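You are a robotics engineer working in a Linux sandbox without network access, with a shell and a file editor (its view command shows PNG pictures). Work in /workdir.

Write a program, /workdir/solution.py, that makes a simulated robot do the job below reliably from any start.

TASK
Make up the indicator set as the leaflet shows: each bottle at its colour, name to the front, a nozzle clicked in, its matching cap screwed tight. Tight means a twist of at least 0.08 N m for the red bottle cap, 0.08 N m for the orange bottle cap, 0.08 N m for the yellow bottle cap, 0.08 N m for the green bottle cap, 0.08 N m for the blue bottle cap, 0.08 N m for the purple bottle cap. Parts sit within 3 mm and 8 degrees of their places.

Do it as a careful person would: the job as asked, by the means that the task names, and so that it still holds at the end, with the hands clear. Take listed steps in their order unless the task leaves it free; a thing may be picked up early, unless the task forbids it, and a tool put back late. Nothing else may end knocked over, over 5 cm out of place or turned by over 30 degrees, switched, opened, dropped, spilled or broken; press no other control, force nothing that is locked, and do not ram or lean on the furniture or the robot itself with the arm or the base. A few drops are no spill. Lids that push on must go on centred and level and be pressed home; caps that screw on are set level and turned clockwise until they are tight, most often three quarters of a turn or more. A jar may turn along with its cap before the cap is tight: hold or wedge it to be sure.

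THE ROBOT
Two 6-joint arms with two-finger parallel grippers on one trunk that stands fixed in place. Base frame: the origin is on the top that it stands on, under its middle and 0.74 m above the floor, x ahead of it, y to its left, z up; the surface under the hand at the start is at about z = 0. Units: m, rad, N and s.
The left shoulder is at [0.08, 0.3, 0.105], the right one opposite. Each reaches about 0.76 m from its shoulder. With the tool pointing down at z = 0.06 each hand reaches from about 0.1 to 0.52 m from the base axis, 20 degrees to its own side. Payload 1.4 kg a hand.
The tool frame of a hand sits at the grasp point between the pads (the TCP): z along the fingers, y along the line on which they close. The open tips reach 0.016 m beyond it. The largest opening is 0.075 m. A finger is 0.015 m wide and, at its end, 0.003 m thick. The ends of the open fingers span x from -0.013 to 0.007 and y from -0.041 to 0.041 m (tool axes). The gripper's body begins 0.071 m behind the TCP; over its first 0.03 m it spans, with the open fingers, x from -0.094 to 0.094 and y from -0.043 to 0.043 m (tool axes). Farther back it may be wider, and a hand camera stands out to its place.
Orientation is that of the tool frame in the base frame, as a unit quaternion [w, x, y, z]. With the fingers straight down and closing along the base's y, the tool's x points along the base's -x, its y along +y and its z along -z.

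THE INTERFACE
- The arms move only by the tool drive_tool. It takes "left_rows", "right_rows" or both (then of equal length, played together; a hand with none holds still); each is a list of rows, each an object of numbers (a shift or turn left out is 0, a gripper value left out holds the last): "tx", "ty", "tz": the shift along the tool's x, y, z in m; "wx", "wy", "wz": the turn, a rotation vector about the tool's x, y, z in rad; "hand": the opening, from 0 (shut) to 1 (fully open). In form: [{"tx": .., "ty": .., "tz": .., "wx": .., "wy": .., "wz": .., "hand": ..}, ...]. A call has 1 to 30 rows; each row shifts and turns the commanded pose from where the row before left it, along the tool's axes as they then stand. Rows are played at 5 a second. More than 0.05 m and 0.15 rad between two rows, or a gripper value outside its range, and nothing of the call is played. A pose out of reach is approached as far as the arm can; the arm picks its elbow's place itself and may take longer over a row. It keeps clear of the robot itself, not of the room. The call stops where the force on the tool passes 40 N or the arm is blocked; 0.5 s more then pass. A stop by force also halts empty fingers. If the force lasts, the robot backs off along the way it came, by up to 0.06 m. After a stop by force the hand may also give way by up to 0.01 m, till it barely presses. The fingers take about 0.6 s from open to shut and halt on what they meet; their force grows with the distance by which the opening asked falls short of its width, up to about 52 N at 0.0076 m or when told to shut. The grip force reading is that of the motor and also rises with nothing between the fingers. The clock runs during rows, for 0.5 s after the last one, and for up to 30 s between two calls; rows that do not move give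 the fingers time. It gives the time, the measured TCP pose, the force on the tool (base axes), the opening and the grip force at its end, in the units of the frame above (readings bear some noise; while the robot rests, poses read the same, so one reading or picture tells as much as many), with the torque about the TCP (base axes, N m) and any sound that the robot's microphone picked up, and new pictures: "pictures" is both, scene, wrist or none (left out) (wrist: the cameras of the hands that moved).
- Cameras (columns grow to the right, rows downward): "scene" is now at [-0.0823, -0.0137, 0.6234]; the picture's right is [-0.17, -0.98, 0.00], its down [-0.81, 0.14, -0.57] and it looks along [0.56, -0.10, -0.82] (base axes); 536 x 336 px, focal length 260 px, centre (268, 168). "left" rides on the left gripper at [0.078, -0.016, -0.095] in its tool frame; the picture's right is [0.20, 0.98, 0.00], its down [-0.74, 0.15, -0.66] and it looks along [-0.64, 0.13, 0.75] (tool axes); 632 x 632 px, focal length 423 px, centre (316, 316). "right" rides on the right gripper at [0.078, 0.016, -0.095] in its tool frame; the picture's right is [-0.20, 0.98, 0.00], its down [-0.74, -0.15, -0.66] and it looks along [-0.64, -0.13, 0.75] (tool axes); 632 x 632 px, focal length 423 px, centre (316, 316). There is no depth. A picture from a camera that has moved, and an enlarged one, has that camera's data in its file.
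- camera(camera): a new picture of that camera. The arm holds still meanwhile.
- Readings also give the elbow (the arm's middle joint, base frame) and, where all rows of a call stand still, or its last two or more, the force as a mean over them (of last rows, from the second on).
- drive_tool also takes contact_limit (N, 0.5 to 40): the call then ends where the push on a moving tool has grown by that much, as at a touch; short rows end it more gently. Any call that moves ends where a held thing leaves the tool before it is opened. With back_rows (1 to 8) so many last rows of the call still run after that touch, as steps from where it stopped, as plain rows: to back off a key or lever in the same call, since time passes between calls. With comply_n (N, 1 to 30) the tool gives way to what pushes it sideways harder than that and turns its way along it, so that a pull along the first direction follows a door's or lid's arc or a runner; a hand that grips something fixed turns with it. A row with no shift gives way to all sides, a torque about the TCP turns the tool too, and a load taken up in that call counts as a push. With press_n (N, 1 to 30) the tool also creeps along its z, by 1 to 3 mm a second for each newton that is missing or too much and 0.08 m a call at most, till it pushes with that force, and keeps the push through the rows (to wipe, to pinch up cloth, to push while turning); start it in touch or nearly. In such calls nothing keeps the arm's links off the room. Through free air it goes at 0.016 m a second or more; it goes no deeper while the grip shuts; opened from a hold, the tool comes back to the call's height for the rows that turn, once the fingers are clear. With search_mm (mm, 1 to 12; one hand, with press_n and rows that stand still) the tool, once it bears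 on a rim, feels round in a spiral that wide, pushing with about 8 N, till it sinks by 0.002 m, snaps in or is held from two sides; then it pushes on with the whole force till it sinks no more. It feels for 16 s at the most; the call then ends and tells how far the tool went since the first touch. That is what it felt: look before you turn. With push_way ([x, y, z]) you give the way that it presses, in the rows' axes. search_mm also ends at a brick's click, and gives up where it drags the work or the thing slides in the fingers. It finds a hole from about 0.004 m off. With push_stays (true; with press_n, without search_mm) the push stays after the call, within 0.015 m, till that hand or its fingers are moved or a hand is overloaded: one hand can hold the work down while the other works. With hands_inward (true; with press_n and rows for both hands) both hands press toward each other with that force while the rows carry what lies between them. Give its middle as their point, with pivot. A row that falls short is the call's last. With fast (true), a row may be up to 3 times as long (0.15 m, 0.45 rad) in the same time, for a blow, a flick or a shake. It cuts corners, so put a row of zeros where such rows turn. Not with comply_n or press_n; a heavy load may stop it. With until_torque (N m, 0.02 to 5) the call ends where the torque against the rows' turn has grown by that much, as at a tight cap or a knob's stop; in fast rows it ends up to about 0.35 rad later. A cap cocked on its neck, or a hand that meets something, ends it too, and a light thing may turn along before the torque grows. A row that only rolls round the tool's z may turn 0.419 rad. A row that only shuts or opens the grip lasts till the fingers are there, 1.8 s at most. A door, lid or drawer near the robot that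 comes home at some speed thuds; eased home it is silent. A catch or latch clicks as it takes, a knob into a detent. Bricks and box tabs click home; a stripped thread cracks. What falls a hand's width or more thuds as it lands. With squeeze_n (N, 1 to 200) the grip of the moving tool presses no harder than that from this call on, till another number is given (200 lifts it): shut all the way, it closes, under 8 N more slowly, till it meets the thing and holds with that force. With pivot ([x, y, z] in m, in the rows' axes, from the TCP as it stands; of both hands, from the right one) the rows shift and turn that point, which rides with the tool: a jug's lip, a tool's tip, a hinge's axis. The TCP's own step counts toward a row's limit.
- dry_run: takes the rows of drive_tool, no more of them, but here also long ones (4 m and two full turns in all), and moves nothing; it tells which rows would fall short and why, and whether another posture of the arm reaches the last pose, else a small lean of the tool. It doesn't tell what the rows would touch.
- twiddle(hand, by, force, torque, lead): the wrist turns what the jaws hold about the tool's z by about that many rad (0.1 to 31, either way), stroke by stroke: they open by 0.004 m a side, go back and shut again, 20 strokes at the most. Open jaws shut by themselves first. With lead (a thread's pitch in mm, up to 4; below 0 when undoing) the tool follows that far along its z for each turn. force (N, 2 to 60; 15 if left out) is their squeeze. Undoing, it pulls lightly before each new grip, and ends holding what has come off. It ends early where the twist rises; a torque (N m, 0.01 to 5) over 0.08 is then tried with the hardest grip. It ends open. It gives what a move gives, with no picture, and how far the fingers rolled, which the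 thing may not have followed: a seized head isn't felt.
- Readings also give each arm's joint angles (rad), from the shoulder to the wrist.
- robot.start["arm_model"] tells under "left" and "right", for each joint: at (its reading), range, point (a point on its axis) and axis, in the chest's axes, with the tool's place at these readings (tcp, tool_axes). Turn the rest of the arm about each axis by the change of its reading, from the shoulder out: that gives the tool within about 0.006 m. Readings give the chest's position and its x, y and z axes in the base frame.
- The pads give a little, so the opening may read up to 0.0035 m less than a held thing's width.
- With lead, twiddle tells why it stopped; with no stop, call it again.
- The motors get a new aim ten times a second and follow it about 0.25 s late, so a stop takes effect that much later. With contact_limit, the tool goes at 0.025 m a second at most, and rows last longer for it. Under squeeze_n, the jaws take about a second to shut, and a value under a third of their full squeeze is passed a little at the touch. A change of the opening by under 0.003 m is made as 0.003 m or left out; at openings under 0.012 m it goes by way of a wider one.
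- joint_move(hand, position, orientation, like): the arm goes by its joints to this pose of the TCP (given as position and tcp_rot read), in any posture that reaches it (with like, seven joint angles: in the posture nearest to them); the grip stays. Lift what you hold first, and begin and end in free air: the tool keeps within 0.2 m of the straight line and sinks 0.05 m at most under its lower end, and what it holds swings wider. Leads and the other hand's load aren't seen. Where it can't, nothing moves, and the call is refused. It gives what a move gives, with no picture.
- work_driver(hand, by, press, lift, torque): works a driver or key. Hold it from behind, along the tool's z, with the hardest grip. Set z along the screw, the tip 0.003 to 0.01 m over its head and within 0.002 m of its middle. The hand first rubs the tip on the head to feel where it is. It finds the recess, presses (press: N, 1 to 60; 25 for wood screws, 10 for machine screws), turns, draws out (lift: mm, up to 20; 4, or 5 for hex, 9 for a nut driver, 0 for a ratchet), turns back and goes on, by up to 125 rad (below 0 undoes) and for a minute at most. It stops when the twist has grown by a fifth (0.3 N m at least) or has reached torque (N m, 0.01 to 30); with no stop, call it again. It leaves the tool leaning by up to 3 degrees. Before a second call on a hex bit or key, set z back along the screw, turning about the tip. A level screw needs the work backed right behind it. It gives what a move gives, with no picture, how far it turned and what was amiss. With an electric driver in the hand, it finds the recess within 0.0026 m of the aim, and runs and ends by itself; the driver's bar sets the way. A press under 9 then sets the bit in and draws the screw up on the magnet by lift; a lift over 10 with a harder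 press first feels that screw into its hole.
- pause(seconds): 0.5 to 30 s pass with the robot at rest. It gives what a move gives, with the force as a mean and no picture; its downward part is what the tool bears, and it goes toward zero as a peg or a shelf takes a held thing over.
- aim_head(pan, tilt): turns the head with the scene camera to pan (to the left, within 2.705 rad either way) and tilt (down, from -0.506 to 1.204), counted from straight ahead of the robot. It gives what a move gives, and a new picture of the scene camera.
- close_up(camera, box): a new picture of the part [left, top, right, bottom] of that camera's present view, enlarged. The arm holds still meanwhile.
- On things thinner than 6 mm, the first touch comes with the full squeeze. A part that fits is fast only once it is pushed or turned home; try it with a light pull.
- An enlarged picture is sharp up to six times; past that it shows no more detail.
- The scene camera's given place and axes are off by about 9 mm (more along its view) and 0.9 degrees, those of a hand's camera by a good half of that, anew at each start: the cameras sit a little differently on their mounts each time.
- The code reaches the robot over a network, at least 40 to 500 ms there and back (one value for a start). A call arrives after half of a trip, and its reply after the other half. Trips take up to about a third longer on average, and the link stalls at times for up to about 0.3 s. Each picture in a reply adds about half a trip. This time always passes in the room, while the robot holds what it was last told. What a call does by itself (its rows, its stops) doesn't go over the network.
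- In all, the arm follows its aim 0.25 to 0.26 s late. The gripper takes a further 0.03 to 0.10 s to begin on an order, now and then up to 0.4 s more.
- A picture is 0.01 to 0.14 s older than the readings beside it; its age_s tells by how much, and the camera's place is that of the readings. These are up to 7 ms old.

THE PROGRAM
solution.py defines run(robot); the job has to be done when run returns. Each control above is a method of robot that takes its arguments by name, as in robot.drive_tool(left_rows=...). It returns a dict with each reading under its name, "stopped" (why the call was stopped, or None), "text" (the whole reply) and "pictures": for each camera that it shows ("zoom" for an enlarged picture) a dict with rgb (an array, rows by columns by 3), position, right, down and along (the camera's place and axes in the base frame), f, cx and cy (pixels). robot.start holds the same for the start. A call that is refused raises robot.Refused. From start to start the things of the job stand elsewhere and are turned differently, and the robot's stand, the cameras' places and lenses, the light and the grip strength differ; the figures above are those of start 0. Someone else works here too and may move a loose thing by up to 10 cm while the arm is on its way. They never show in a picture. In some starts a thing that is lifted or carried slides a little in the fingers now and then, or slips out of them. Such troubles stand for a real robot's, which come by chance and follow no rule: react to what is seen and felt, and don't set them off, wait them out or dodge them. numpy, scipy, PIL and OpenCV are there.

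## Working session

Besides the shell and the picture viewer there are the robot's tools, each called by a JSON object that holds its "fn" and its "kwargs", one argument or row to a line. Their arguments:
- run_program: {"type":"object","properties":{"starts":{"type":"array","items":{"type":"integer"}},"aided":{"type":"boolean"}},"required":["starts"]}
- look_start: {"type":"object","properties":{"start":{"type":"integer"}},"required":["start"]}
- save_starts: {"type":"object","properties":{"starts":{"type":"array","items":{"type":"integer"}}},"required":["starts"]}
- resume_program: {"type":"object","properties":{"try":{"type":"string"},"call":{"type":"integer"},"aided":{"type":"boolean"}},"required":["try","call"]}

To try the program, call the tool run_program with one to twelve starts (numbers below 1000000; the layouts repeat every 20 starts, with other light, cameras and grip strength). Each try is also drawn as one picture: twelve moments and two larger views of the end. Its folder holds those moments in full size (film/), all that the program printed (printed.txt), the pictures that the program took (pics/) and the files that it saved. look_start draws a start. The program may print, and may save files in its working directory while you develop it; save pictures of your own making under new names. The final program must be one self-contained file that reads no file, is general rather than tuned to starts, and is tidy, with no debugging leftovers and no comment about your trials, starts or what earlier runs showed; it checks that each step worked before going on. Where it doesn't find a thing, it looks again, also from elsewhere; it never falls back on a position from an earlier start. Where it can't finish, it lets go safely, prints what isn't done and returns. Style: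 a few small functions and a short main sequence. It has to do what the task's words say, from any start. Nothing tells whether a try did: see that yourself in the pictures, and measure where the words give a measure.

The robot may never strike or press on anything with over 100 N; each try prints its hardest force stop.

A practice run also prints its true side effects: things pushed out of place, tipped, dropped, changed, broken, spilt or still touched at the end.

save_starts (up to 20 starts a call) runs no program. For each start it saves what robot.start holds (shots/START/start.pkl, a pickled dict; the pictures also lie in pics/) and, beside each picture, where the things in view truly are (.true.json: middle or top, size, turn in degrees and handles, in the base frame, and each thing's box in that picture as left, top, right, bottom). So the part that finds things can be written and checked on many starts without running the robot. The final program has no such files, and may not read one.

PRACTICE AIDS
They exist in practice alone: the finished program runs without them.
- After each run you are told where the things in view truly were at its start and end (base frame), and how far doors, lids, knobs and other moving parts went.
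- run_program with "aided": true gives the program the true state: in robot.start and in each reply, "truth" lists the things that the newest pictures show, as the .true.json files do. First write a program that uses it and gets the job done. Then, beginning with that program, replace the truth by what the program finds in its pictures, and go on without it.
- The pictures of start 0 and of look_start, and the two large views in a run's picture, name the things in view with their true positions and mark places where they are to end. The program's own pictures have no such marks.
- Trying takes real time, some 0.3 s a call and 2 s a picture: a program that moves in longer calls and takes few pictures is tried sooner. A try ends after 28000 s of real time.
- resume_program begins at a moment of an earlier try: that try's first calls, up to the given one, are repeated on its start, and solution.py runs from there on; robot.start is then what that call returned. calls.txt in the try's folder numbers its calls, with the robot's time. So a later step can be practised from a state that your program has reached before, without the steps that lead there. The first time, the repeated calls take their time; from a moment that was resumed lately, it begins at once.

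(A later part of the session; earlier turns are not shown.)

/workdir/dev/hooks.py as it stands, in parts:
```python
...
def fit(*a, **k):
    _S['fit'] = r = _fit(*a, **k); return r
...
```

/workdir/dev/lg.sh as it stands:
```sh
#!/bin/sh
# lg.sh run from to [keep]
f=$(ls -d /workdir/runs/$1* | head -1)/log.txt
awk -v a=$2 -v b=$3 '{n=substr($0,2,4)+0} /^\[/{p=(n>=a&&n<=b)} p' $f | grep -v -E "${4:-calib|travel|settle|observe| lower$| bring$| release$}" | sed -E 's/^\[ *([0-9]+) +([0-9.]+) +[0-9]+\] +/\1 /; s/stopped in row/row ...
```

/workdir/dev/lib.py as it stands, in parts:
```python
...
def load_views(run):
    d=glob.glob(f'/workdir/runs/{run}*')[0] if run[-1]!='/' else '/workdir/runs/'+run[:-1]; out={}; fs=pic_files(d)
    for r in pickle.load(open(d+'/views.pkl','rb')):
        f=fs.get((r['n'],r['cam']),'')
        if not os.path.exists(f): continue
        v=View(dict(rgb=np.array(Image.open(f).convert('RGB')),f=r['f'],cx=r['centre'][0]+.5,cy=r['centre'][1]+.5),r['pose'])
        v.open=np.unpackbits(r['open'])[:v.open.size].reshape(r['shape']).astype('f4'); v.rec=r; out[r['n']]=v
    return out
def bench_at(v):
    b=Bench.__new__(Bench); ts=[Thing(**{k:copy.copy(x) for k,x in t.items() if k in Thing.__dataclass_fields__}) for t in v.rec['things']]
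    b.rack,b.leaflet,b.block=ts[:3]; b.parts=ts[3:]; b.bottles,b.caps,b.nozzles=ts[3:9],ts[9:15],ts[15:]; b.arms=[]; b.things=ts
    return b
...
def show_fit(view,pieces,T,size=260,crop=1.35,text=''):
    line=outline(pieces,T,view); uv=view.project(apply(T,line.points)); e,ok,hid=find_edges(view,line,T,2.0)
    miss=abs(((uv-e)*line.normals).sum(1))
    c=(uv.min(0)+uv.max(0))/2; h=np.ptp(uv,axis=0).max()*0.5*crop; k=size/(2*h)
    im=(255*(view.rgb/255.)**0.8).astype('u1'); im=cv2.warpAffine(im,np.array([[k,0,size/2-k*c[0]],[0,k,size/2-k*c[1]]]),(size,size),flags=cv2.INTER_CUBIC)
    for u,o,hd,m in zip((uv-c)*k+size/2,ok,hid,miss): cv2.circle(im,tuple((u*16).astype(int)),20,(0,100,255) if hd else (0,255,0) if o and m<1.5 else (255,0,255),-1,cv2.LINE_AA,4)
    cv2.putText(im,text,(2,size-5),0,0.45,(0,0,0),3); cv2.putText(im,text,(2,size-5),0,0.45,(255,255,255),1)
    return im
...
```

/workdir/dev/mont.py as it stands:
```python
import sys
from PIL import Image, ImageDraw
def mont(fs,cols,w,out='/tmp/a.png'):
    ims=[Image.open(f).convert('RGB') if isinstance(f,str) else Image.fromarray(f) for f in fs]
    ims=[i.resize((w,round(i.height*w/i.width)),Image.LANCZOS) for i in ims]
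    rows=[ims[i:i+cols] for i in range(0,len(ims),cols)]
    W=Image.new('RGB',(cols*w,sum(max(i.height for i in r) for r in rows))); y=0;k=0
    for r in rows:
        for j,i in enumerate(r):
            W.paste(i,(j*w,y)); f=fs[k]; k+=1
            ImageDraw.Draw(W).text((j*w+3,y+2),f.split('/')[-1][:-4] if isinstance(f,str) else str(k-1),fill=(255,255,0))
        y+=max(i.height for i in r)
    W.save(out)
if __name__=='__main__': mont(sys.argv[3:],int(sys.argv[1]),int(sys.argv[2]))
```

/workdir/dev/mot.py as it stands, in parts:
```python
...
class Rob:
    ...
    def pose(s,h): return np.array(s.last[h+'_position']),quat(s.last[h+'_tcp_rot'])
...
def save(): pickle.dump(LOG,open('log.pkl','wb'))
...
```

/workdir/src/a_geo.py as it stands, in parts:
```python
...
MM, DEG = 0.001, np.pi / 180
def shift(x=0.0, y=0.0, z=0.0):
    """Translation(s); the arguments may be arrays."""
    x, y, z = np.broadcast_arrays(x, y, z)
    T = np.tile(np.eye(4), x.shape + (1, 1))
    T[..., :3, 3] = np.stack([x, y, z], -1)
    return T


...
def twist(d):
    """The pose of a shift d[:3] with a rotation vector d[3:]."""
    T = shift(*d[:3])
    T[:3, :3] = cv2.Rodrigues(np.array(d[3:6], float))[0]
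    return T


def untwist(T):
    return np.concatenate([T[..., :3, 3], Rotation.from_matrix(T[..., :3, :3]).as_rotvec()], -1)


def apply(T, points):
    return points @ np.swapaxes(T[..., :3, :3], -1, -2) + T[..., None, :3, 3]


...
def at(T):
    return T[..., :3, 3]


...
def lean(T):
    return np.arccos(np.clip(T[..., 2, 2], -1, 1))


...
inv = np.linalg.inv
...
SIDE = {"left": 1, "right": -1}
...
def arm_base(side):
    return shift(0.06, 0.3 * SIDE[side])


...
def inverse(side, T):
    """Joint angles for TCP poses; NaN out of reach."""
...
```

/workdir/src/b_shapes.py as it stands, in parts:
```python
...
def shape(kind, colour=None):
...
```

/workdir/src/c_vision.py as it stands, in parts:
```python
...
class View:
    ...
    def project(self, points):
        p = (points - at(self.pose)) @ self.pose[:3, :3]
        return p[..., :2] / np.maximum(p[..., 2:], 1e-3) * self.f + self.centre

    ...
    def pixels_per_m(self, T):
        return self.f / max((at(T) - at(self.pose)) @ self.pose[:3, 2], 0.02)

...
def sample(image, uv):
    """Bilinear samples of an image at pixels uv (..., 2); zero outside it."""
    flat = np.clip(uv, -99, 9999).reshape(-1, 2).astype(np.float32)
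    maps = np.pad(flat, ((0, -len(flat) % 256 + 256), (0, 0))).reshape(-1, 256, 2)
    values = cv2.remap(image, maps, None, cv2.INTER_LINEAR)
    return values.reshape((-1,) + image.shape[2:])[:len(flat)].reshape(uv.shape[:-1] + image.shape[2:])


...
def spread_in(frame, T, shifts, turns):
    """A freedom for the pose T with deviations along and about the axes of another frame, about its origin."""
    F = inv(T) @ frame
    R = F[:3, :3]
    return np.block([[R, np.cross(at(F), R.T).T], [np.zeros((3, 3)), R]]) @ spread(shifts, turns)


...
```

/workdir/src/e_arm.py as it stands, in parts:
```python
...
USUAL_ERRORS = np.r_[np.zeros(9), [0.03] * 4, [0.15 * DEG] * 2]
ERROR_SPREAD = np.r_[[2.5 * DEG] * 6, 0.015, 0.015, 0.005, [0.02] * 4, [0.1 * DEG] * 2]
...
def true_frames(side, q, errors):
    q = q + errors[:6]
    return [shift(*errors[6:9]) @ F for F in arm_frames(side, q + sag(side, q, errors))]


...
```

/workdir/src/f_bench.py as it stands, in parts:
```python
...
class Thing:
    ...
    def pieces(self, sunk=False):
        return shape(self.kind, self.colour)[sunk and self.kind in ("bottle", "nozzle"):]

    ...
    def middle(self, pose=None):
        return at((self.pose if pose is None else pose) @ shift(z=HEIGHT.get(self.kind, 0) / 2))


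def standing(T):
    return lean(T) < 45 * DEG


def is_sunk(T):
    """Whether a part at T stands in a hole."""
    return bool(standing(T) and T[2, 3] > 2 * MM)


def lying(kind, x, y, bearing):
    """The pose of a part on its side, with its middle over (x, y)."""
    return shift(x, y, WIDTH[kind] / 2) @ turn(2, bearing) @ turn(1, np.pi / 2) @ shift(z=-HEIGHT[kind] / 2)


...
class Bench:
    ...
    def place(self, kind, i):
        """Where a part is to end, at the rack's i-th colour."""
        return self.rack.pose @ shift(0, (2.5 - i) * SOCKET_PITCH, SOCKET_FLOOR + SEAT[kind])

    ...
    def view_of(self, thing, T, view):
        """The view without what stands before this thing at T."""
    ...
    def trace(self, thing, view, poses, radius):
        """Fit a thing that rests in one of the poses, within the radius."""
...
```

```bash
cd /workdir && W=200 sh dev/lg.sh 023_start27 482 1100 'travel|xx|settle|calib|call drive|stroke| lower$| bring$| release$|FAIL (set_in|screw|fit_n)|observe cpu [0-9.]+  LOST|recover' | awk 'NR<125'
```

```text
490 hold [-0. -0.  0. -0.  0. -0.] foot [0.0 0.0 0.0 | -0.0 0.0 -0.0] score 0.36 shown 0.49
498 hold [ 0.  0. -0.  0.  0. -0.] foot [0.0 0.0 0.0 | 0.0 -0.0 -0.0] score 0.41 shown 0.49
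511 hold [ 0. -0.  0.  0.  0. -0.] foot [0.0 0.0 0.0 | 0.0 0.0 0.0] score 0.41 shown 0.49
518 rise red cap 10.1 [0.4 -0.2 10.1 | 1.1 0.1 0.2] score 0.84 shown 1.00
518 take_hold red cap
551 rise red cap -0.4 [-0.2 -0.1 -0.4 | 0.2 -0.5 0.0] score 1.00 shown 1.00
551 SNAP screw_cap0
551 screw_cap 1
551 set_in orange cap
551 plan orange cap (281.0,-342.8,0.0 h-2 l0.0) [0. 0. 0. 0.] right cost 1.55 (279.5,-342.8,21.9 h178 l170.0) spot None cpu 0.0
551 pick orange cap
554 observe cpu 0.6 orange cap 0.6; yellow cap 0.4; blue cap 0.2; purple cap 0.0 LOST []
563 hold [-0.   0.1  0.1  0.2 -0.3 -0. ] foot [0.1 0.1 -0.1 | 0.1 -0.4 0.0] score 0.76 shown 0.47
571 rise orange cap inf [0.3 -0.2 6.1 | 0.9 1.6 -0.0] score 0.33 shown 1.00
571 screw_cap 2
571 set_in yellow cap
578 observe cpu 0.6 block 0.0; blue cap 0.0; purple cap 0.0; nozzle NEW (340.7,-250.8,7.5 h-22 l90.0) LOST []
579 observe cpu 0.2 block 0.0; nozzle 0.3 LOST []
582 observe cpu 0.3 yellow cap 2.5; blue cap 0.0; purple cap 0.0; nozzle 0.8 LOST []
583 observe cpu 0.3 purple cap 0.0; nozzle 0.7 LOST []
587 observe cpu 0.2 block 0.0 LOST []
595 observe cpu 0.7 green cap 4.6 LOST []
602 observe cpu 0.8 yellow cap 2.3; green cap 0.0; blue cap 0.4; purple cap 0.0 LOST ['nozzle']
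604 observe cpu 1.2 blue cap 0.4 LOST []
610 observe cpu 1.3 green cap 5.4 LOST []
618 observe cpu 1.1 yellow cap 0.0; green cap 3.9; blue cap 1.0; purple cap 0.0; nozzle NEW (657.6,-216.4,7.5 h160 l90.0) LOST []
624 observe cpu 0.4 green cap 2.8 LOST []
635 observe cpu 0.6 purple cap 0.0 LOST []
654 observe cpu 0.7 block 0.0; blue cap 1.1; purple cap 0.8 LOST []
656 observe cpu 0.8 blue cap 0.3 LOST []
670 observe cpu 0.8 yellow cap 0.0; green cap 2.3; purple cap 0.0 LOST []
676 observe cpu 0.9 green cap 2.6 LOST []
682 plan yellow cap (220.9,-361.8,0.0 h1 l0.0) [0. 0. 0. 0.] right cost 1.19 (219.8,-360.7,21.9 h136 l170.0) spot None cpu 0.1
682 pick yellow cap
684 observe cpu 1.1 yellow cap 0.7; blue cap 0.9; purple cap 1.1 LOST []
695 hold [-0.3 -0.1 -0.4  0.2  0.6 -0. ] foot [0.1 -0.2 0.4 | -0.4 0.4 -0.0] score 1.00 shown 0.47
702 rise yellow cap 7.0 [0.2 -0.5 7.0 | 1.2 -0.4 -0.0] score 0.98 shown 1.00
702 take_hold yellow cap
745 rise yellow cap 1.3 [-0.3 0.1 1.3 | 0.5 -0.5 0.1] score 0.96 shown 1.00
745 SNAP screw_cap2
745 screw_cap 3
745 set_in green cap
745 plan green cap (480.5,-428.6,0.0 h4 l0.0) [0. 0. 0. 0.] right cost 1.66 (478.9,-428.3,21.9 h169 l170.0) spot None cpu 0.1
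745 pick green cap
748 FAIL pick the green cap is not where it was
749 screw_cap 4
749 set_in blue cap
755 observe cpu 0.7 purple cap 0.0; nozzle NEW (340.3,-250.6,7.5 h-22 l90.0) LOST []
756 observe cpu 0.2 blue cap 0.0; purple cap 0.0; nozzle 0.8 LOST []
757 observe cpu 0.2 block 0.0; nozzle 0.4 LOST []
758 observe cpu 0.3 block 0.0; blue cap 0.0; purple cap 0.0; nozzle 0.0 LOST []
762 observe cpu 0.4 purple cap 0.0 LOST []
766 observe cpu 1.0 purple cap 0.0; green cap NEW (480.4,-428.7,0.0 h0 l0.0) LOST ['nozzle']
766 plan blue cap (248.1,-293.0,0.0 h3 l0.0) [0. 0. 0. 0.] right cost 1.06 (248.1,-293.0,22.0 h123 l180.0) spot None cpu 0.1
766 pick blue cap
768 observe cpu 1.0 blue cap 0.3; purple cap 0.0 LOST []
778 hold [-0.3  0.  -0.1  0.3 -0.2  0. ] foot [0.3 -0.2 0.1 | -0.3 -0.0 -0.0] score 0.95 shown 0.47
789 rise blue cap 6.4 [0.1 0.0 6.4 | -0.3 0.2 0.0] score 0.89 shown 1.00
789 take_hold blue cap
832 rise blue cap -1.0 [0.2 -0.1 -1.0 | 0.3 0.8 0.0] score 0.87 shown 1.00
832 SNAP screw_cap4
832 check_set
834 rise red cap -0.1 [-0.0 0.0 -0.1 | -0.6 -0.8 0.0] score 1.00 shown 1.00
834 rise nozzle inf [0.0 0.0 4.0 | -0.3 0.0 0.0] score 0.03 shown 1.00
834 rise yellow cap 0.0 [0.0 0.3 0.0 | -0.5 -0.2 0.0] score 1.00 shown 1.00
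834 rise nozzle 1.7 [-0.0 0.1 1.7 | -0.3 -0.0 0.0] score 1.00 shown 1.00
834 rise blue cap 0.1 [-0.1 -0.2 0.1 | -0.3 -0.5 -0.0] score 1.00 shown 1.00
834 rise purple bottle 2.2 [-0.1 -0.1 2.2 | -0.4 0.2 -0.5] score 0.70 shown 1.00
834 screw_cap 3
834 set_in green cap
834 plan green cap (480.4,-428.7,0.0 h0 l0.0) [0. 0. 0. 0.] right cost 1.76 (479.6,-427.4,21.9 h120 l170.0) spot None cpu 0.1
834 pick green cap
836 FAIL pick the green cap is not where it was
836 check_set
838 rise red cap -0.0 [-0.0 0.0 -0.0 | -0.6 -0.8 0.0] score 1.00 shown 1.00
838 rise orange bottle 2.0 [0.0 -0.1 2.0 | 0.5 0.1 0.5] score 0.81 shown 1.00
838 rise yellow cap 0.0 [0.0 0.3 0.0 | -0.5 -0.2 0.0] score 1.00 shown 1.00
838 rise nozzle 1.7 [-0.0 0.1 1.7 | -0.4 0.0 0.0] score 1.00 shown 1.00
838 rise blue cap 0.1 [-0.1 -0.2 0.1 | -0.3 -0.6 -0.0] score 1.00 shown 1.00
838 rise purple bottle 2.2 [-0.1 -0.2 2.2 | -0.4 0.2 -0.6] score 0.72 shown 1.00
838 screw_cap 3
838 set_in green cap
844 observe cpu 1.0 purple cap 0.0; nozzle NEW (340.3,-250.7,7.5 h-21 l90.0) LOST []
845 observe cpu 0.5 purple cap 0.0; nozzle 1.1 LOST []
846 observe cpu 0.6 block 0.0; nozzle 0.8 LOST []
847 observe cpu 0.7 block 0.0; purple cap 0.0; nozzle 0.0 LOST []
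855 observe cpu 0.9 purple cap 0.7; green cap NEW (479.4,-429.3,0.0 h-0 l0.0) LOST ['nozzle']
855 plan green cap (479.4,-429.3,0.0 h-0 l0.0) [0. 0. 0. 0.] right cost 1.76 (478.1,-430.0,21.9 h-150 l170.0) spot None cpu 0.1
855 pick green cap
857 FAIL pick the green cap is not where it was
857 check_set
859 rise red cap -0.0 [-0.0 0.0 -0.0 | -0.5 -0.9 0.0] score 1.00 shown 1.00
859 rise orange bottle 2.0 [0.0 -0.1 2.0 | 0.5 0.1 0.5] score 0.78 shown 1.00
859 rise yellow cap 0.0 [0.0 0.3 0.0 | -0.5 -0.2 0.0] score 1.00 shown 1.00
859 rise nozzle 1.7 [-0.0 0.1 1.7 | -0.3 -0.0 0.0] score 1.00 shown 1.00
859 rise blue cap 0.1 [-0.1 -0.2 0.1 | -0.3 -0.5 -0.0] score 1.00 shown 1.00
859 rise purple bottle 2.2 [-0.1 -0.2 2.2 | -0.4 0.3 -0.5] score 0.72 shown 1.00
859 screw_cap 3
859 set_in green cap
865 observe cpu 1.1 purple cap 2.9; nozzle NEW (340.4,-250.7,7.5 h-21 l90.0) LOST []
866 observe cpu 0.6 purple cap 0.1; nozzle 1.4 LOST []
867 observe cpu 0.6 block 0.0; nozzle 1.3 LOST []
868 observe cpu 0.7 block 0.0; purple cap 0.1; nozzle 0.0 LOST []
872 observe cpu 0.9 green cap NEW (468.8,-425.3,12.5 h-18 l90.0) LOST []
872 plan green cap (468.8,-425.3,12.5 h-18 l90.0) [0. 0. 0. 0.] right cost 7.99 (478.2,-428.4,21.0 h162 l160.0) spot (230.0,-402.7,12.5 h-120 l90.0) cpu 1.6
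872 pick green cap
875 FAIL pick the green cap is not where it was
876 check_set
878 rise red cap -0.0 [-0.0 0.0 -0.0 | -0.5 -0.8 0.0] score 1.00 shown 1.00
878 rise orange bottle 2.0 [0.0 -0.1 2.0 | 0.5 0.1 0.5] score 0.79 shown 1.00
878 rise yellow cap 0.0 [0.0 0.3 0.0 | -0.5 -0.2 0.0] score 1.00 shown 1.00
878 rise nozzle 1.7 [-0.0 0.1 1.7 | -0.3 0.0 0.0] score 1.00 shown 1.00
878 rise blue cap 0.1 [-0.1 -0.2 0.1 | -0.3 -0.5 -0.0] score 1.00 shown 1.00
878 rise purple bottle 2.2 [-0.1 -0.1 2.2 | -0.4 0.3 -0.5] score 0.70 shown 1.00
878 screw_cap 3
878 set_in green cap
880 observe cpu 0.9 green cap NEW (468.2,-430.4,12.5 h-0 l90.0) LOST []
880 plan green cap (468.2,-430.4,12.5 h-0 l90.0) [0. 0. 0. 0.] right cost 9.10 (478.2,-430.4,21.0 h180 l160.0) spot (230.0,-402.7,12.5 h-120 l90.0) cpu 1.6
880 pick green cap
882 FAIL pick the green cap is not where it was
883 check_set
885 rise red cap -0.0 [-0.0 0.0 -0.0 | -0.5 -0.9 0.0] score 1.00 shown 1.00
885 rise orange bottle 2.0 [0.0 -0.1 2.0 | 0.5 0.1 0.5] score 0.80 shown 1.00
885 rise yellow cap 0.0 [0.0 0.3 0.0 | -0.5 -0.2 0.0] score 0.98 shown 1.00
```

```bash
cd /workdir && cat > /tmp/q.py <<'E'
import sys; sys.path.insert(0,'/workdir/dev')
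from lib import *
V=load_views('023_start27/')
ims=[]
def one(n,idx,T=None,pieces=None,crop=3):
    v=V[n]; b=bench_at(v); p=b.things[idx] if isinstance(idx,int) else idx; T=p.pose if T is None else T
    ims.append(show_fit(v,pieces or p.pieces(),T,310,crop,f'{n} {p}'))
nz=Thing('nozzle'); T=lying('nozzle',.3405,-.2507,-21*DEG)
for n in (451,453,464,582): one(n,nz,T,crop=4)
g=Thing('cap','green'); G=shift(.4805,-.4286)
for n in (748,836,875): one(n,g,G)
o=Thing('cap','orange'); b=bench_at(V[571]); one(571,o,shift(z=.006)@b.place('cap',1))
one(414,nz,shift(z=.006)@b.place('nozzle',5),crop=4)
for n in (403,490,375):
    v=V[n]; p=bench_at(v).things[v.rec['load']]; one(n,p,pieces=shape('nozzle','shaded') if p.kind=='nozzle' else None,crop=2)
Image.fromarray(np.vstack([np.hstack(ims[i:i+4]) for i in range(0,12,4)])).save('/tmp/a.png')
E
python3 /tmp/q.py
```

```text
(no output)
```

View /tmp/a.png

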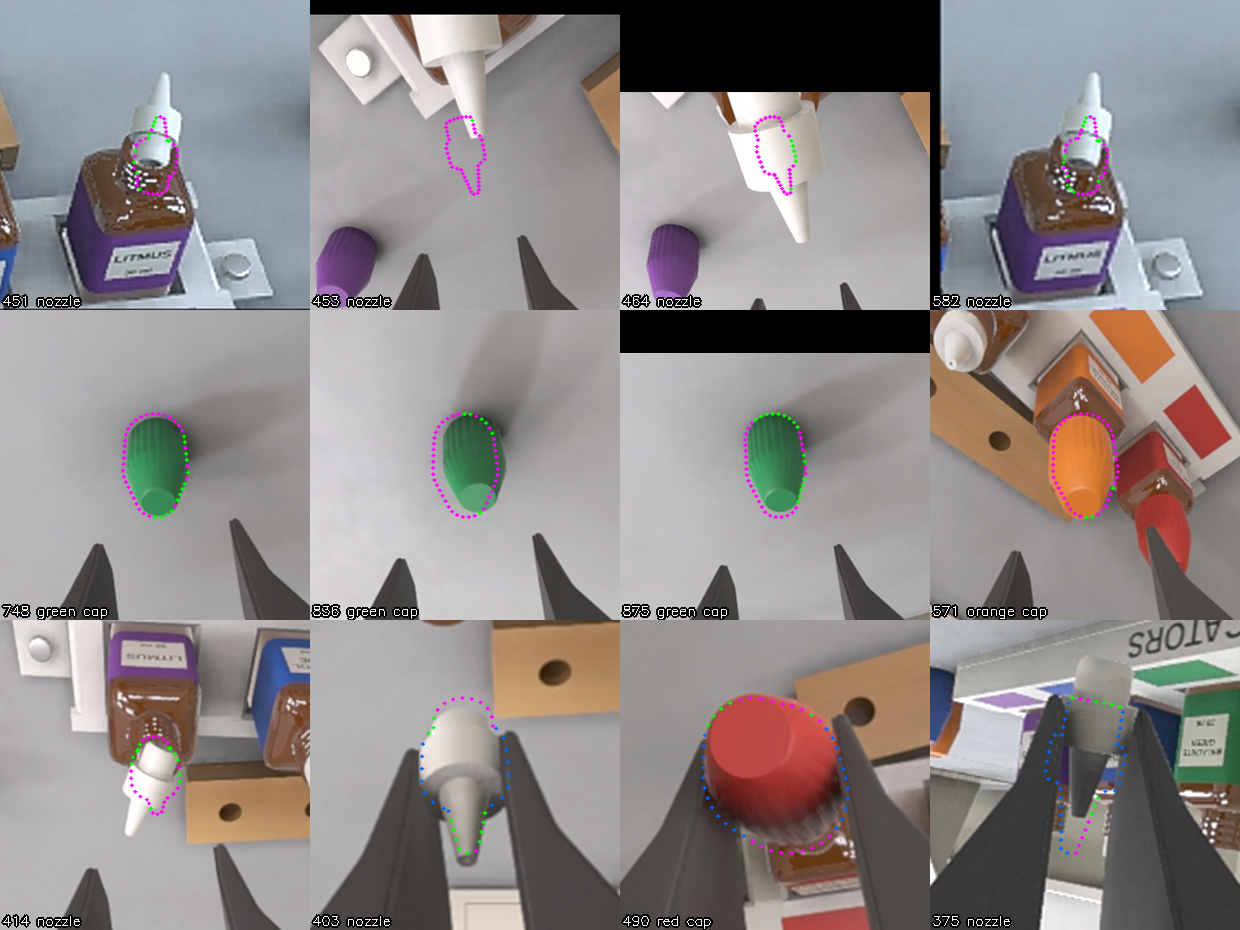

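```bash
cd /workdir && cat > /tmp/q.py <<'E'
import sys; sys.path.insert(0,'/workdir/dev')
from lib import *
for run in sys.argv[1:]:
  V=load_views(run+'/'); print(run)
  for n,v in V.items():
    if v.rec['cam'] not in SIDE or n<44 or v.rec['load']: continue
    b=bench_at(v); out=[]
    for p in b.parts:
        if p.pose is None or p.placed or v.pixels_per_m(p.pose)<1700 or not sample(v.open,v.project(p.middle()[None])).any(): continue
        f=b.trace(p,v,[p.pose],0.012); vv=b.view_of(p,f.pose,v); T=f.pose
        if f.shown<0.7: continue
        for _ in range(2):
            g=fit(p.pieces(is_sunk(p.pose)),T,[vv],spread_in(shift(*p.middle(T)),T,[15,15,15],[0,0,12]),3*MM); T=g.pose
        C=inv(g.information+np.eye(6))
        if g.score>0.7: out.append(f"{str(p)[:3]}{p.kind[0]}{'' if standing(T) else '-'} {(T[2,3]-f.pose[2,3])*1e3:.1f}±{15*np.sqrt(C[2,2]):.1f}({f.score:.2f}>{g.score:.2f})")
    if out and v.rec['tool'][2,3]<0.115: print(n,v.rec['cam'][0],(at(v.rec['tool'])*1e3).round(),round(180-lean(v.rec['tool'])/DEG),'  '.join(out))
E
python3 /tmp/q.py 023_start27 023_start24 | cut -c1-170
```

```text
023_start27
65 l [287.  70. 111.] 0 nozn 3.2±4.9(0.97>0.84)  nozn 4.1±4.5(0.84>0.84)
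67 l [350. 149. 110.] 0 orab 0.7±1.2(0.97>0.96)  purb 0.4±0.9(0.89>0.89)
80 l [284.  14. 109.] 1 nozn 4.5±4.6(0.96>0.96)  nozn 4.2±4.8(0.90>0.84)  nozn 4.6±4.3(0.87>0.90)
82 l [373. 363. 110.] 0 yelb 1.9±1.0(0.89>0.96)
104 l [287. -46. 109.] 1 nozn 3.5±5.9(1.00>0.92)  nozn 3.5±5.0(0.88>0.88)  nozn 3.7±4.5(0.79>0.79)
106 l [313. 309. 109.] 10 greb 1.9±0.9(0.77>0.80)  purb 3.0±1.4(0.90>0.79)
119 l [ 284. -104.  109.] 12 nozn 3.5±4.0(0.79>0.82)
121 l [410. 159. 108.] 1 blub 0.4±1.5(0.68>0.71)  nozn- 3.9±6.2(0.87>0.82)
138 r [154. -67. 111.] 0 blub -1.0±1.6(0.70>0.72)
160 r [ 284. -159.   98.] 0 nozn 4.4±3.3(0.81>0.94)  nozn 4.2±5.2(0.89>0.93)  nozn 3.8±4.6(0.81>0.81)
165 l [353. 236. 108.] 0 purb 1.5±1.2(0.83>0.83)
180 r [159. -66. 111.] 0 purb 2.7±1.4(0.69>0.76)
193 r [ 287. -220.  105.] 0 orac -0.7±1.6(1.00>1.00)  bluc 1.0±1.8(1.00>0.97)  nozn 4.0±3.6(0.91>0.97)  nozn 3.9±3.7(1.00>1.00)
197 l [344.  12.  96.] 0 nozn 3.4±4.0(0.89>0.86)  nozn 1.7±5.2(0.77>0.77)  nozn 1.1±5.2(0.47>0.75)  nozn- 0.1±4.0(0.89>0.87)
216 l [354. -38.  95.] 0 nozn 3.4±3.3(1.00>0.96)  nozn 3.6±3.3(0.88>0.89)  nozn 3.5±3.6(0.82>0.72)  nozn- -1.0±4.6(0.90>0.90)
239 l [410.  84.  82.] 1 nozn- 2.6±3.7(0.86>0.86)
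257 l [193. 182.  82.] 35 nozn- 4.4±3.9(0.96>0.96)
322 r [ 363. -178.   96.] 10 nozn 2.7±2.7(0.97>1.00)  nozn 2.7±2.7(0.97>1.00)  nozn 2.6±2.7(0.93>0.97)
339 r [ 356. -126.   99.] 10 nozn 3.1±2.8(1.00>1.00)  nozn 2.7±2.7(1.00>0.93)
362 l [192. 184.  78.] 30 nozn- 4.4±3.6(0.92>0.94)
393 r [158. -29.  89.] 10 nozn 4.6±2.8(0.82>0.97)
424 r [351. -89.  98.] 10 nozn 3.5±2.7(0.97>0.97)
442 r [ 346. -255.   86.] 9 purc -0.6±1.2(0.82>0.85)
453 r [ 352. -255.   81.] 0 purc -3.2±1.6(0.80>0.93)
464 r [ 354. -254.   85.] 20 purc -2.7±1.2(0.73>0.91)
475 r [ 354. -258.   81.] 0 purc -2.9±1.5(0.82>0.93)
481 r [ 340. -502.   78.] 40 redc- -3.2±0.7(0.64>0.80)
554 r [ 279. -342.   85.] 10 orac -0.2±1.3(1.00>1.00)  bluc -0.7±1.5(0.94>0.97)
684 r [ 222. -363.   82.] 10 yelc 1.2±1.1(1.00>1.00)  purc -2.2±1.3(0.82>0.96)
748 r [ 476. -424.   83.] 10 grec -6.8±1.3(0.56>0.84)
768 r [ 249. -295.   85.] 0 bluc -0.0±1.7(0.93>0.93)
836 r [ 479. -426.   87.] 10 grec -8.3±1.9(0.51>0.87)
857 r [ 475. -429.   82.] 9 grec -6.9±1.3(0.42>0.96)
996 r [ 475. -429.   83.] 10 grec -7.6±1.4(0.62>0.96)
023_start24
45 l [449. 228. 110.] 10 redb -5.0±1.3(0.66>0.91)
62 l [269.  84. 113.] 9 blub 0.3±1.0(0.87>0.87)
64 l [244. 210. 112.] 0 orab 1.5±1.1(0.93>0.93)  blub -0.3±1.4(0.86>0.89)
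82 l [366. 349. 110.] 0 yelb -0.9±1.0(0.93>0.93)
104 l [255. 401. 108.] 10 greb -1.5±1.2(0.80>0.83)
124 l [302. 206. 111.] 1 blub 1.2±1.2(0.86>0.94)
141 r [130.  25. 111.] 0 blub 1.9±1.2(0.76>0.85)
164 r [ 270. -150.  109.] 1 nozn 4.3±4.0(1.00>0.94)
167 l [342. 290. 110.] 1 purb 0.9±1.1(0.90>0.88)  nozn- -2.5±5.3(0.65>0.74)
188 r [122.  91. 109.] 0 purb 4.1±1.2(0.59>0.75)
202 r [127.  92. 110.] 0 purb 1.8±1.4(0.69>0.76)
220 r [ 264. -207.  107.] 0 yelc- 3.7±2.6(0.89>0.78)
225 l [386.  98.  83.] 20 nozn -1.9±2.5(0.88>0.85)  nozn- -1.6±2.3(0.93>0.97)
243 l [222. 262.  81.] 35 nozn- 3.7±3.7(0.94>0.90)
261 l [391.   5.  96.] 10 nozn 1.1±2.9(1.00>1.00)  nozn -0.6±3.7(0.97>0.97)  nozn 0.1±3.9(0.82>0.76)
288 r [387. -85.  92.] 10 nozn 2.6±3.0(1.00>1.00)  nozn 2.4±3.0(0.97>0.97)  nozn 1.9±2.8(1.00>0.93)
307 r [382. -35.  92.] 10 nozn 3.3±2.9(0.97>0.97)  nozn 1.4±2.8(0.87>0.87)
325 r [ 387. -124.   94.] 0 nozn 3.0±3.3(1.00>1.00)
355 l [231. 267.  80.] 34 nozn- 3.6±3.4(1.00>0.90)
380 r [132. -56.  86.] 0 nozn 4.3±3.5(0.94>1.00)
410 r [ 390. -217.   79.] 15 nozn- 1.1±2.8(0.79>0.81)  nozn- -0.1±3.2(0.73>0.73)
429 r [ 165. -213.   81.] 34 nozn- 4.7±3.7(0.92>0.90)
491 r [ 362. -234.   83.] 35 nozn- 1.6±4.5(0.92>0.90)
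```

```bash
cd /workdir && cat > dev/hts.py <<'E'
import sys; sys.path.insert(0,'/workdir/dev')
from lib import *
out={}
for run in sys.argv[1:]:
  V=load_views(run+'/'); st,rs=pickle.load(open(f'runs/{run}/replies.pkl','rb')); R={n:r for n,_,_,r in rs}
  snap=max((pickle.load(open(f,'rb')) for f in glob.glob(f'runs/{run}/snap_*.pkl')),key=lambda s:s['n'])
  H={s:[] for s in SIDE}
  for n,v in V.items():
    side=v.rec['cam']
    if side not in SIDE or n<12: continue
    b=bench_at(v); r=R[n]
    T=shift(*r[side+'_position']); T[:3,:3]=Rotation.from_quat(np.roll(r[side+'_tcp_rot'],-1)).as_matrix(); q=inverse(side,T)
    for i,p in enumerate(b.parts):
        if p.pose is None or p.placed or v.rec['load']==i+3 or v.pixels_per_m(p.pose)<1500 or not sample(v.open,v.project(p.middle()[None])).any(): continue
        f=b.trace(p,v,[p.pose],0.012); vv=b.view_of(p,f.pose,v); T=f.pose
        if f.shown<0.7: continue
        for _ in range(2):
            g=fit(p.pieces(is_sunk(p.pose)),T,[vv],spread_in(shift(*p.middle(T)),T,[15,15,15],[0,0,12]),3*MM); T=g.pose
        C=inv(g.information+np.eye(6))
        if g.score>0.75: H[side].append(dict(n=n,q=q,kind=p.kind+('' if standing(T) else '-')+('s' if is_sunk(p.pose) else ''),local=at(inv(v.rec['tool'])@shift(*p.middle(T))),z=p.middle()[2],sd=0.015*np.sqrt(C[2,2]),tool=v.rec['tool'],dz=T[2,3]-f.pose[2,3],col=p.colour))
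  out[run]={s:dict(H=H[s],S=a['sightings'],errors=a['errors'],mount=a['mount']) for s,a in zip(SIDE,snap['arms'])}
  print(run,[(len(d['H']),len(d['S'])) for d in out[run].values()])
pickle.dump(out,open('dev/hts.pkl','wb'))
E
python3 dev/hts.py 018_start25 019_start21 023_start24 023_start27; python3 - <<'E'
import pickle,numpy as np
np.set_printoptions(precision=2,suppress=True,linewidth=200)
D=pickle.load(open('/workdir/dev/hts.pkl','rb'))
for run,d in D.items():
  for s,a in d.items():
    e=a['errors']; print(run,s,np.degrees(e[:6]),e[6:9]*1e3,e[9:13]*100,np.degrees(e[13:]))
E
```

```text
018_start25 [(22, 23), (21, 16)]Traceback (most recent call last):
  File "/workdir/dev/hts.py", line 6, in <module>
    snap=max((pickle.load(open(f,'rb')) for f in glob.glob(f'runs/{run}/snap_*.pkl')),key=lambda s:s['n'])
ValueError: max() iterable argument is empty
Traceback (most recent call last):
  File "<stdin>", line 3, in <module>
FileNotFoundError: [Errno 2] No such file or directory: '/workdir/dev/hts.pkl'
```

```bash
cd /workdir && ls runs/019_start21 runs/018* | head -50; ls -d runs/02*; ls runs/01[5-7]*start1/ | head -20
```

```text
runs/018_start21:
calls.txt
film
film.png
log.txt
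pics
printed.txt
replies.pkl
snap_fit_nozzle0.pkl
snap_fit_nozzle1.pkl
snap_fit_nozzle2.pkl
snap_fit_nozzle3.pkl
snap_fit_nozzle4.pkl
snap_get_ready.pkl
snap_rack_bottle0.pkl
snap_rack_bottle1.pkl
snap_rack_bottle2.pkl
snap_rack_bottle3.pkl
snap_rack_bottle4.pkl
snap_rack_bottle5.pkl
snap_screw_cap0.pkl
snap_screw_cap1.pkl
snap_screw_cap2.pkl
snap_screw_cap3.pkl
snap_screw_cap4.pkl
solution.py
views.pkl

runs/018_start25:
calls.txt
film
film.png
log.txt
pics
printed.txt
replies.pkl
snap_fit_nozzle0.pkl
snap_fit_nozzle1.pkl
snap_fit_nozzle2.pkl
snap_fit_nozzle3.pkl
snap_fit_nozzle4.pkl
snap_get_ready.pkl
snap_rack_bottle0.pkl
snap_rack_bottle1.pkl
snap_rack_bottle2.pkl
snap_rack_bottle3.pkl
snap_rack_bottle4.pkl
snap_rack_bottle5.pkl
solution.py
views.pkl
runs/020_start25
runs/021_start25
runs/022_start21
runs/023_start24
runs/023_start27
calls.txt
film
film.png
log.txt
pics
printed.txt
replies.pkl
solution.py
views.pkl
```

```bash
cd /workdir && python3 dev/hts.py 018_start25 018_start21 023_start24 023_start27; cat > /tmp/q.py <<'E'
import sys; sys.path.insert(0,'/workdir/dev')
from lib import *
np.set_printoptions(precision=2,suppress=True,linewidth=200)
D=pickle.load(open('/workdir/dev/hts.pkl','rb'))
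for run,d in D.items():
  for s,a in d.items():
    e=a['errors']; print(run,s,np.degrees(e[:6]),e[6:9]*1e3,e[9:13]*100,np.degrees(e[13:]))
    H=[h for h in a['H'] if h['kind'] in('bottle','cap','cap-')]
    r=np.array([np.linalg.norm(at(h['tool'])[:2]-at(arm_base(s))[:2]) for h in H]); dz=np.array([apply(true_frames(s,h['q'],e)[-1],h['local'][None])[0,2]-h['z'] for h in H])*1e3
    sd=np.array([h['sd'] for h in H])*1e3; o=np.argsort(r)
    print('    ',' '.join(f"{r[i]*100:.0f}{H[i]['kind'][0]}:{dz[i]:.1f}" for i in o if sd[i]<2.2))
E
python3 /tmp/q.py
```

```text
018_start25 [(22, 23), (21, 16)]
018_start21 [(41, 24), (60, 35)]
023_start24 [(40, 21), (36, 20)]
023_start27 [(52, 37), (103, 57)]
018_start25 left [ 0.98 -0.24 -0.66 -0.07  2.16  2.04] [-13.67   0.13   0.83] [2.88 3.1  3.31 3.08] [0.12 0.13]
     15b:1.5 18b:2.2 25b:0.3 26b:1.4 27b:1.3 30b:1.0 30b:-1.1 34b:-1.0 37b:-1.6 37b:-0.6
018_start25 right [ 0.84 -0.16 -0.73  1.81  1.54  4.66] [-1.96 -3.52  0.07] [1.5  4.43 4.35 3.09] [0.06 0.15]
     25c:-1.7 32c:-1.1 35c:0.2 35c:-1.2 35c:-1.4
018_start21 left [-1.14 -0.02 -0.75  2.36 -0.58  0.88] [19.26  7.39 -0.3 ] [2.85 3.86 4.45 2.99] [0.15 0.14]
     24b:1.0 24b:0.6 25b:1.2 29b:-0.9 31b:-0.1 32c:0.0 32b:-1.5 32b:-1.6 33b:-0.8 33b:-2.1 33b:-3.7 34c:1.7 41b:-3.5 46b:-2.5 47b:-3.1
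018_start21 right [-1.12 -0.36 -0.18 -2.97  0.37 -1.88] [-12.52  10.73   3.98] [3.2  2.55 3.96 3.64] [0.15 0.14]
     12c:-0.4 12c:3.1 12c:-0.2 12c:3.4 12c:-0.5 12c:3.4 12c:-0.2 12c:3.2 12c:-0.6 12c:3.1 12c:0.1 12c:-0.2 12c:-0.2 12c:-0.3 17c:-0.3 17c:2.4 22c:-0.7 22c:-3.0 22c:-0.1 24c:-1.1 24c:-0.3 24c:-0.3 24c:-1.4 25c:0.2 26c:-0.4 26c:-0.8 27c:-0.6 27c:-1.7 34c:-1.5 35c:-1.2 38c:-2.1
023_start24 left [-0.78  0.16 -0.71  0.41 -2.46  4.46] [-7.14 -3.54  1.44] [2.46 3.63 3.33 2.84] [0.14 0.14]
     18b:3.3 20b:-0.7 20b:1.4 22b:-1.8 24b:0.3 26b:0.8 28b:0.7 29b:0.1 30b:-0.1 31b:-0.9 40b:-4.6
023_start24 right [-0.88 -0.23 -0.85  1.93 -2.08 -0.8 ] [-3.32 -0.22  0.04] [3.19 5.16 4.65 3.02] [0.16 0.06]
     17c:-2.7 17c:3.3 33b:2.1 40b:4.1 40b:2.0
023_start27 left [-0.23  0.16  0.34  5.79 -1.64 -0.48] [ 31.06 -13.84   0.57] [1.58 1.24 1.67 2.83] [0.17 0.13]
     25b:0.2 25b:3.0 25b:1.9 30b:1.3 32b:2.0 33b:1.0 33b:0.7 33b:2.4 40b:0.6
023_start27 right [ 0.42 -0.08 -0.34 -4.16 -0.81  0.07] [ -3.39 -16.15   7.36] [4.46 5.19 6.43 3.73] [0.14 0.12]
     15c:-1.5 16c:-1.0 16c:0.6 16c:-2.0 16c:1.1 16c:-0.5 16c:-0.6 16c:-1.9 16c:0.9 16c:-1.3 17c:-1.7 17c:-0.8 17c:-1.8 17c:-1.1 17c:-3.5 17c:-2.2 17c:1.2 19c:0.0 19c:-2.7 19c:-0.3 19c:0.7 21c:-2.2 21c:1.3 22c:-0.7 22c:-0.2 23c:-3.4 23c:-3.0 23c:-1.1 23c:0.0 24c:-3.2 24c:-1.8 24c:0.2 24c:-3.8 24c:-2.6 24c:0.2 25b:3.7 26c:-3.7 27c:-3.6 27c:-3.2 27c:-1.1 29c:-0.8 30c:-3.4 30c:-3.1 30c:-3.0 35c:-7.6 35c:-3.4 35c:-6.7 39c:-7.1 40c:-7.8 43c:-6.8 43c:-6.7 43c:-7.6 44c:-8.3
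```

```bash
cd /workdir && cat > /tmp/q.py <<'E'
import sys; sys.path.insert(0,'/workdir/dev')
from lib import *
np.set_printoptions(precision=2,suppress=True,linewidth=200)
D=pickle.load(open('/workdir/dev/hts.pkl','rb'))
def solve(s,a,spreads,useH,nS=None,usual=USUAL_ERRORS):
    S=a['S'][:nS]; qs,tools,W=map(np.array,zip(*S)); M=a['mount']
    H=[h for h in a['H'] if h['kind'] in('bottle','cap','cap-') and h['sd']<0.0022]
    hq=np.array([h['q'] for h in H]); hl=np.array([h['local'] for h in H]); hz=np.array([h['z'] for h in H]); hs=np.array([max(h['sd'],0.0012) for h in H])
    u=np.r_[usual,np.zeros(len(spreads)-15)]
    def model(e,q):
        return twist(np.r_[0,0,0,e[21:23],0])@true_frames(s,q,e[:15])[-1]@M@twist(e[15:21])@inv(M)
    def hm(e): return (apply(model(e,hq),hl[:,None])[:,0,2]-hz)
    def misses(x):
        e=u+spreads*x
        return np.r_[(W@untwist(inv(tools)@model(e,qs))[...,None]).ravel(),hm(e)/hs*useH,x]
    r=least_squares(misses,np.zeros(len(spreads)),loss='soft_l1',f_scale=2); e=u+spreads*r.x
    return e,np.sqrt(np.mean(r.fun[:6*len(S)]**2)),hm(e)*1e3
base=np.r_[ERROR_SPREAD,np.zeros(8)]
def sp(sag=0.02,mt=0,mr=0,tilt=0):
    s=base.copy(); s[9:13]=sag; s[15:18]=mt*MM; s[18:21]=mr*DEG; s[21:23]=tilt*DEG; return s
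if __name__=='__main__':
  for name,s_,useH in [('now',sp(),0),('withH',sp(),1),('sag fixed',sp(0.002),0),('mount',sp(0.02,2,0.5),0),('mount H',sp(0.02,2,0.5),1),('mount sagfix',sp(0.002,2,0.5),0),('tilt H',sp(0.02,2,0.5,0.5),1)]:
    print(name)
    for run,d in D.items():
      for s,a in d.items():
        e,rms,h=solve(s,a,s_,useH); print('  ',run[-2:],s[0],'rms %.2f h %.1f±%.1f max %.1f'%(rms,h.mean(),h.std(),abs(h).max()),e[9:13]*100,*([e[15:18]*1e3,e[18:21]/DEG] if s_[15] else []),e[21:23]/DEG if s_[21] else '')
E
cp /tmp/q.py dev/calx.py; python3 /tmp/q.py
```

```text
now
   25 l rms 0.53 h 0.3±1.3 max 2.2 [2.88 3.1  3.31 3.08] 
   25 r rms 0.51 h -1.0±0.7 max 1.7 [1.5  4.43 4.35 3.09] 
   21 l rms 0.53 h -1.0±1.7 max 3.7 [2.85 3.86 4.45 2.99] 
   21 r rms 0.67 h 0.0±1.7 max 3.4 [3.2  2.55 3.96 3.64] 
   24 l rms 0.65 h -0.1±1.9 max 4.6 [2.46 3.63 3.33 2.84] 
   24 r rms 0.66 h 1.8±2.4 max 4.1 [3.19 5.16 4.65 3.02] 
   27 l rms 0.78 h 1.5±0.9 max 3.0 [1.58 1.24 1.67 2.83] 
   27 r rms 0.68 h -2.2±2.7 max 8.3 [4.46 5.19 6.43 3.73] 
withH
   25 l rms 0.54 h 0.3±1.1 max 1.9 [2.94 2.83 3.39 3.13] 
   25 r rms 0.51 h -0.9±0.7 max 1.6 [1.37 4.27 4.46 3.08] 
   21 l rms 0.54 h -0.9±1.6 max 3.7 [2.68 2.9  4.83 2.91] 
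   21 r rms 0.67 h -0.0±1.6 max 3.3 [3.09 2.12 3.97 3.66] 
   24 l rms 0.65 h -0.2±1.8 max 4.5 [2.35 3.32 3.31 2.84] 
   24 r rms 0.66 h 1.6±2.3 max 3.7 [4.   5.21 4.79 3.01] 
   27 l rms 0.78 h 1.3±0.9 max 2.8 [1.49 1.08 1.59 2.83] 
   27 r rms 0.71 h -2.0±2.5 max 7.5 [3.73 3.79 6.68 3.93] 
sag fixed
   25 l rms 0.53 h 0.3±1.3 max 2.2 [2.99 3.   3.01 3.  ] 
   25 r rms 0.57 h -1.1±0.6 max 1.7 [2.95 3.03 3.02 3.  ] 
   21 l rms 0.55 h -1.0±1.7 max 3.8 [3.   3.02 3.03 3.  ] 
   21 r rms 0.67 h 0.0±1.7 max 3.5 [3.01 2.99 3.01 3.01] 
   24 l rms 0.65 h -0.2±1.9 max 4.6 [2.97 3.01 3.   3.  ] 
   24 r rms 0.69 h 1.8±2.4 max 4.1 [3.   3.03 3.02 3.  ] 
   27 l rms 0.80 h 1.5±0.9 max 3.0 [2.89 2.97 2.98 3.  ] 
   27 r rms 0.72 h -2.2±2.5 max 7.7 [3.14 3.06 3.06 3.01] 
mount
   25 l rms 0.47 h 0.4±1.3 max 2.2 [2.65 2.87 3.17 3.1 ] [-0.16  0.25 -0.55] [-0.16  0.02  0.14] 
   25 r rms 0.39 h -0.9±0.5 max 1.4 [1.99 3.43 3.26 3.12] [ 0.75  0.76 -0.97] [-0.17 -0.22 -0.13] 
   21 l rms 0.50 h -0.9±1.7 max 3.7 [2.91 3.52 3.97 2.92] [-0.37  0.27 -0.53] [-0.01  0.06  0.16] 
   21 r rms 0.61 h 0.2±1.7 max 3.7 [3.24 2.65 3.13 3.08] [ 0.41  0.58 -1.04] [-0.09 -0.02 -0.18] 
   24 l rms 0.63 h -0.2±1.9 max 4.5 [2.57 3.48 3.48 2.81] [0.04 0.27 0.04] [0.02 0.01 0.17] 
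   24 r rms 0.55 h 1.9±2.3 max 4.1 [2.67 3.93 3.6  2.96] [ 0.5   0.24 -1.12] [-0.19 -0.17 -0.3 ] 
   27 l rms 0.63 h 1.2±0.8 max 2.7 [1.39 2.57 3.71 2.69] [-0.5  -0.7   0.54] [-0.1   0.28  0.3 ] 
   27 r rms 0.62 h -2.1±2.6 max 8.0 [3.86 4.03 4.25 2.8 ] [ 0.63  0.79 -1.05] [ 0.08 -0.11 -0.2 ] 
mount H
   25 l rms 0.48 h 0.3±1.1 max 1.9 [2.78 2.52 3.13 3.14] [-0.14  0.42 -0.65] [-0.14  0.01  0.13] 
   25 r rms 0.39 h -0.8±0.5 max 1.3 [1.92 3.28 3.31 3.12] [ 0.78  0.79 -0.99] [-0.17 -0.22 -0.14] 
   21 l rms 0.51 h -0.8±1.6 max 3.6 [2.88 2.72 4.3  2.84] [-0.46  0.44 -0.54] [0.02 0.07 0.19] 
   21 r rms 0.61 h 0.1±1.6 max 3.4 [3.26 2.13 3.15 3.1 ] [ 0.39  0.7  -1.07] [-0.08 -0.02 -0.18] 
   24 l rms 0.64 h -0.3±1.8 max 4.4 [2.53 3.18 3.49 2.81] [0.02 0.27 0.14] [0.03 0.01 0.17] 
   24 r rms 0.56 h 1.8±2.2 max 3.8 [3.4  4.01 3.71 2.94] [ 0.46  0.2  -1.18] [-0.22 -0.16 -0.29] 
   27 l rms 0.63 h 1.1±0.8 max 2.6 [1.36 2.53 3.73 2.69] [-0.53 -0.72  0.59] [-0.1   0.28  0.32] 
   27 r rms 0.64 h -1.8±2.5 max 7.1 [3.02 2.6  4.27 2.74] [ 0.75  0.91 -1.11] [ 0.08 -0.14 -0.24] 
mount sagfix
   25 l rms 0.47 h 0.4±1.3 max 2.2 [2.98 3.   3.   3.  ] [-0.16  0.33 -0.57] [-0.15  0.02  0.14] 
   25 r rms 0.41 h -1.0±0.5 max 1.4 [2.97 3.01 3.   3.  ] [ 0.82  1.   -1.07] [-0.15 -0.23 -0.16] 
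   21 l rms 0.51 h -1.0±1.7 max 3.7 [3.   3.01 3.01 3.  ] [-0.36  0.47 -0.77] [-0.01  0.05  0.16] 
   21 r rms 0.61 h 0.2±1.7 max 3.7 [3.01 2.99 3.   3.  ] [ 0.42  0.52 -1.  ] [-0.09 -0.02 -0.18] 
   24 l rms 0.64 h -0.2±1.8 max 4.5 [2.98 3.01 3.01 3.  ] [ 0.03  0.41 -0.01] [0.03 0.01 0.17] 
   24 r rms 0.56 h 1.9±2.3 max 4.1 [2.99 3.01 3.01 3.  ] [ 0.5   0.44 -1.36] [-0.19 -0.18 -0.3 ] 
   27 l rms 0.65 h 1.2±0.8 max 2.6 [2.91 3.   3.01 3.  ] [-0.59 -0.24  0.52] [-0.03  0.28  0.32] 
   27 r rms 0.63 h -2.0±2.6 max 7.6 [3.08 3.02 3.02 3.  ] [ 0.68  0.87 -1.22] [ 0.07 -0.12 -0.22] 
tilt H
   25 l rms 0.38 h 0.6±0.8 max 1.9 [1.94 2.45 2.78 3.16] [-0.1   0.45 -0.53] [-0.1   0.01  0.13] [-0.07 -0.49]
   25 r rms 0.29 h -0.1±0.8 max 1.4 [2.05 2.64 2.99 3.07] [ 0.58  0.58 -0.74] [-0.16 -0.17 -0.06] [-0.1 -0.4]
   21 l rms 0.40 h 0.4±1.1 max 2.5 [2.35 3.21 3.76 2.98] [-0.27  0.3  -0.37] [0.01 0.06 0.14] [ 0.2  -0.36]
   21 r rms 0.49 h 0.5±1.3 max 3.2 [3.27 3.45 2.57 2.93] [ 0.17  0.54 -1.  ] [-0.11  0.02 -0.11] [-0.16 -0.44]
   24 l rms 0.47 h 0.6±1.2 max 2.1 [2.19 2.88 3.37 2.91] [ 0.19  0.36 -0.13] [0.01 0.04 0.17] [ 0.13 -0.64]
   24 r rms 0.46 h 1.1±2.0 max 3.8 [2.24 2.7  3.16 2.98] [ 0.34  0.22 -0.91] [-0.17 -0.16 -0.26] [-0.03 -0.56]
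   27 l rms 0.61 h 1.0±0.7 max 2.6 [0.95 2.2  3.46 2.72] [-0.52 -0.82  0.71] [-0.11  0.29  0.32] [-0.25 -0.33]
   27 r rms 0.53 h -0.4±1.4 max 2.5 [0.51 2.53 3.48 2.75] [ 0.26  0.71 -1.47] [ 0.   -0.04 -0.08] [-0.45 -0.32]
```

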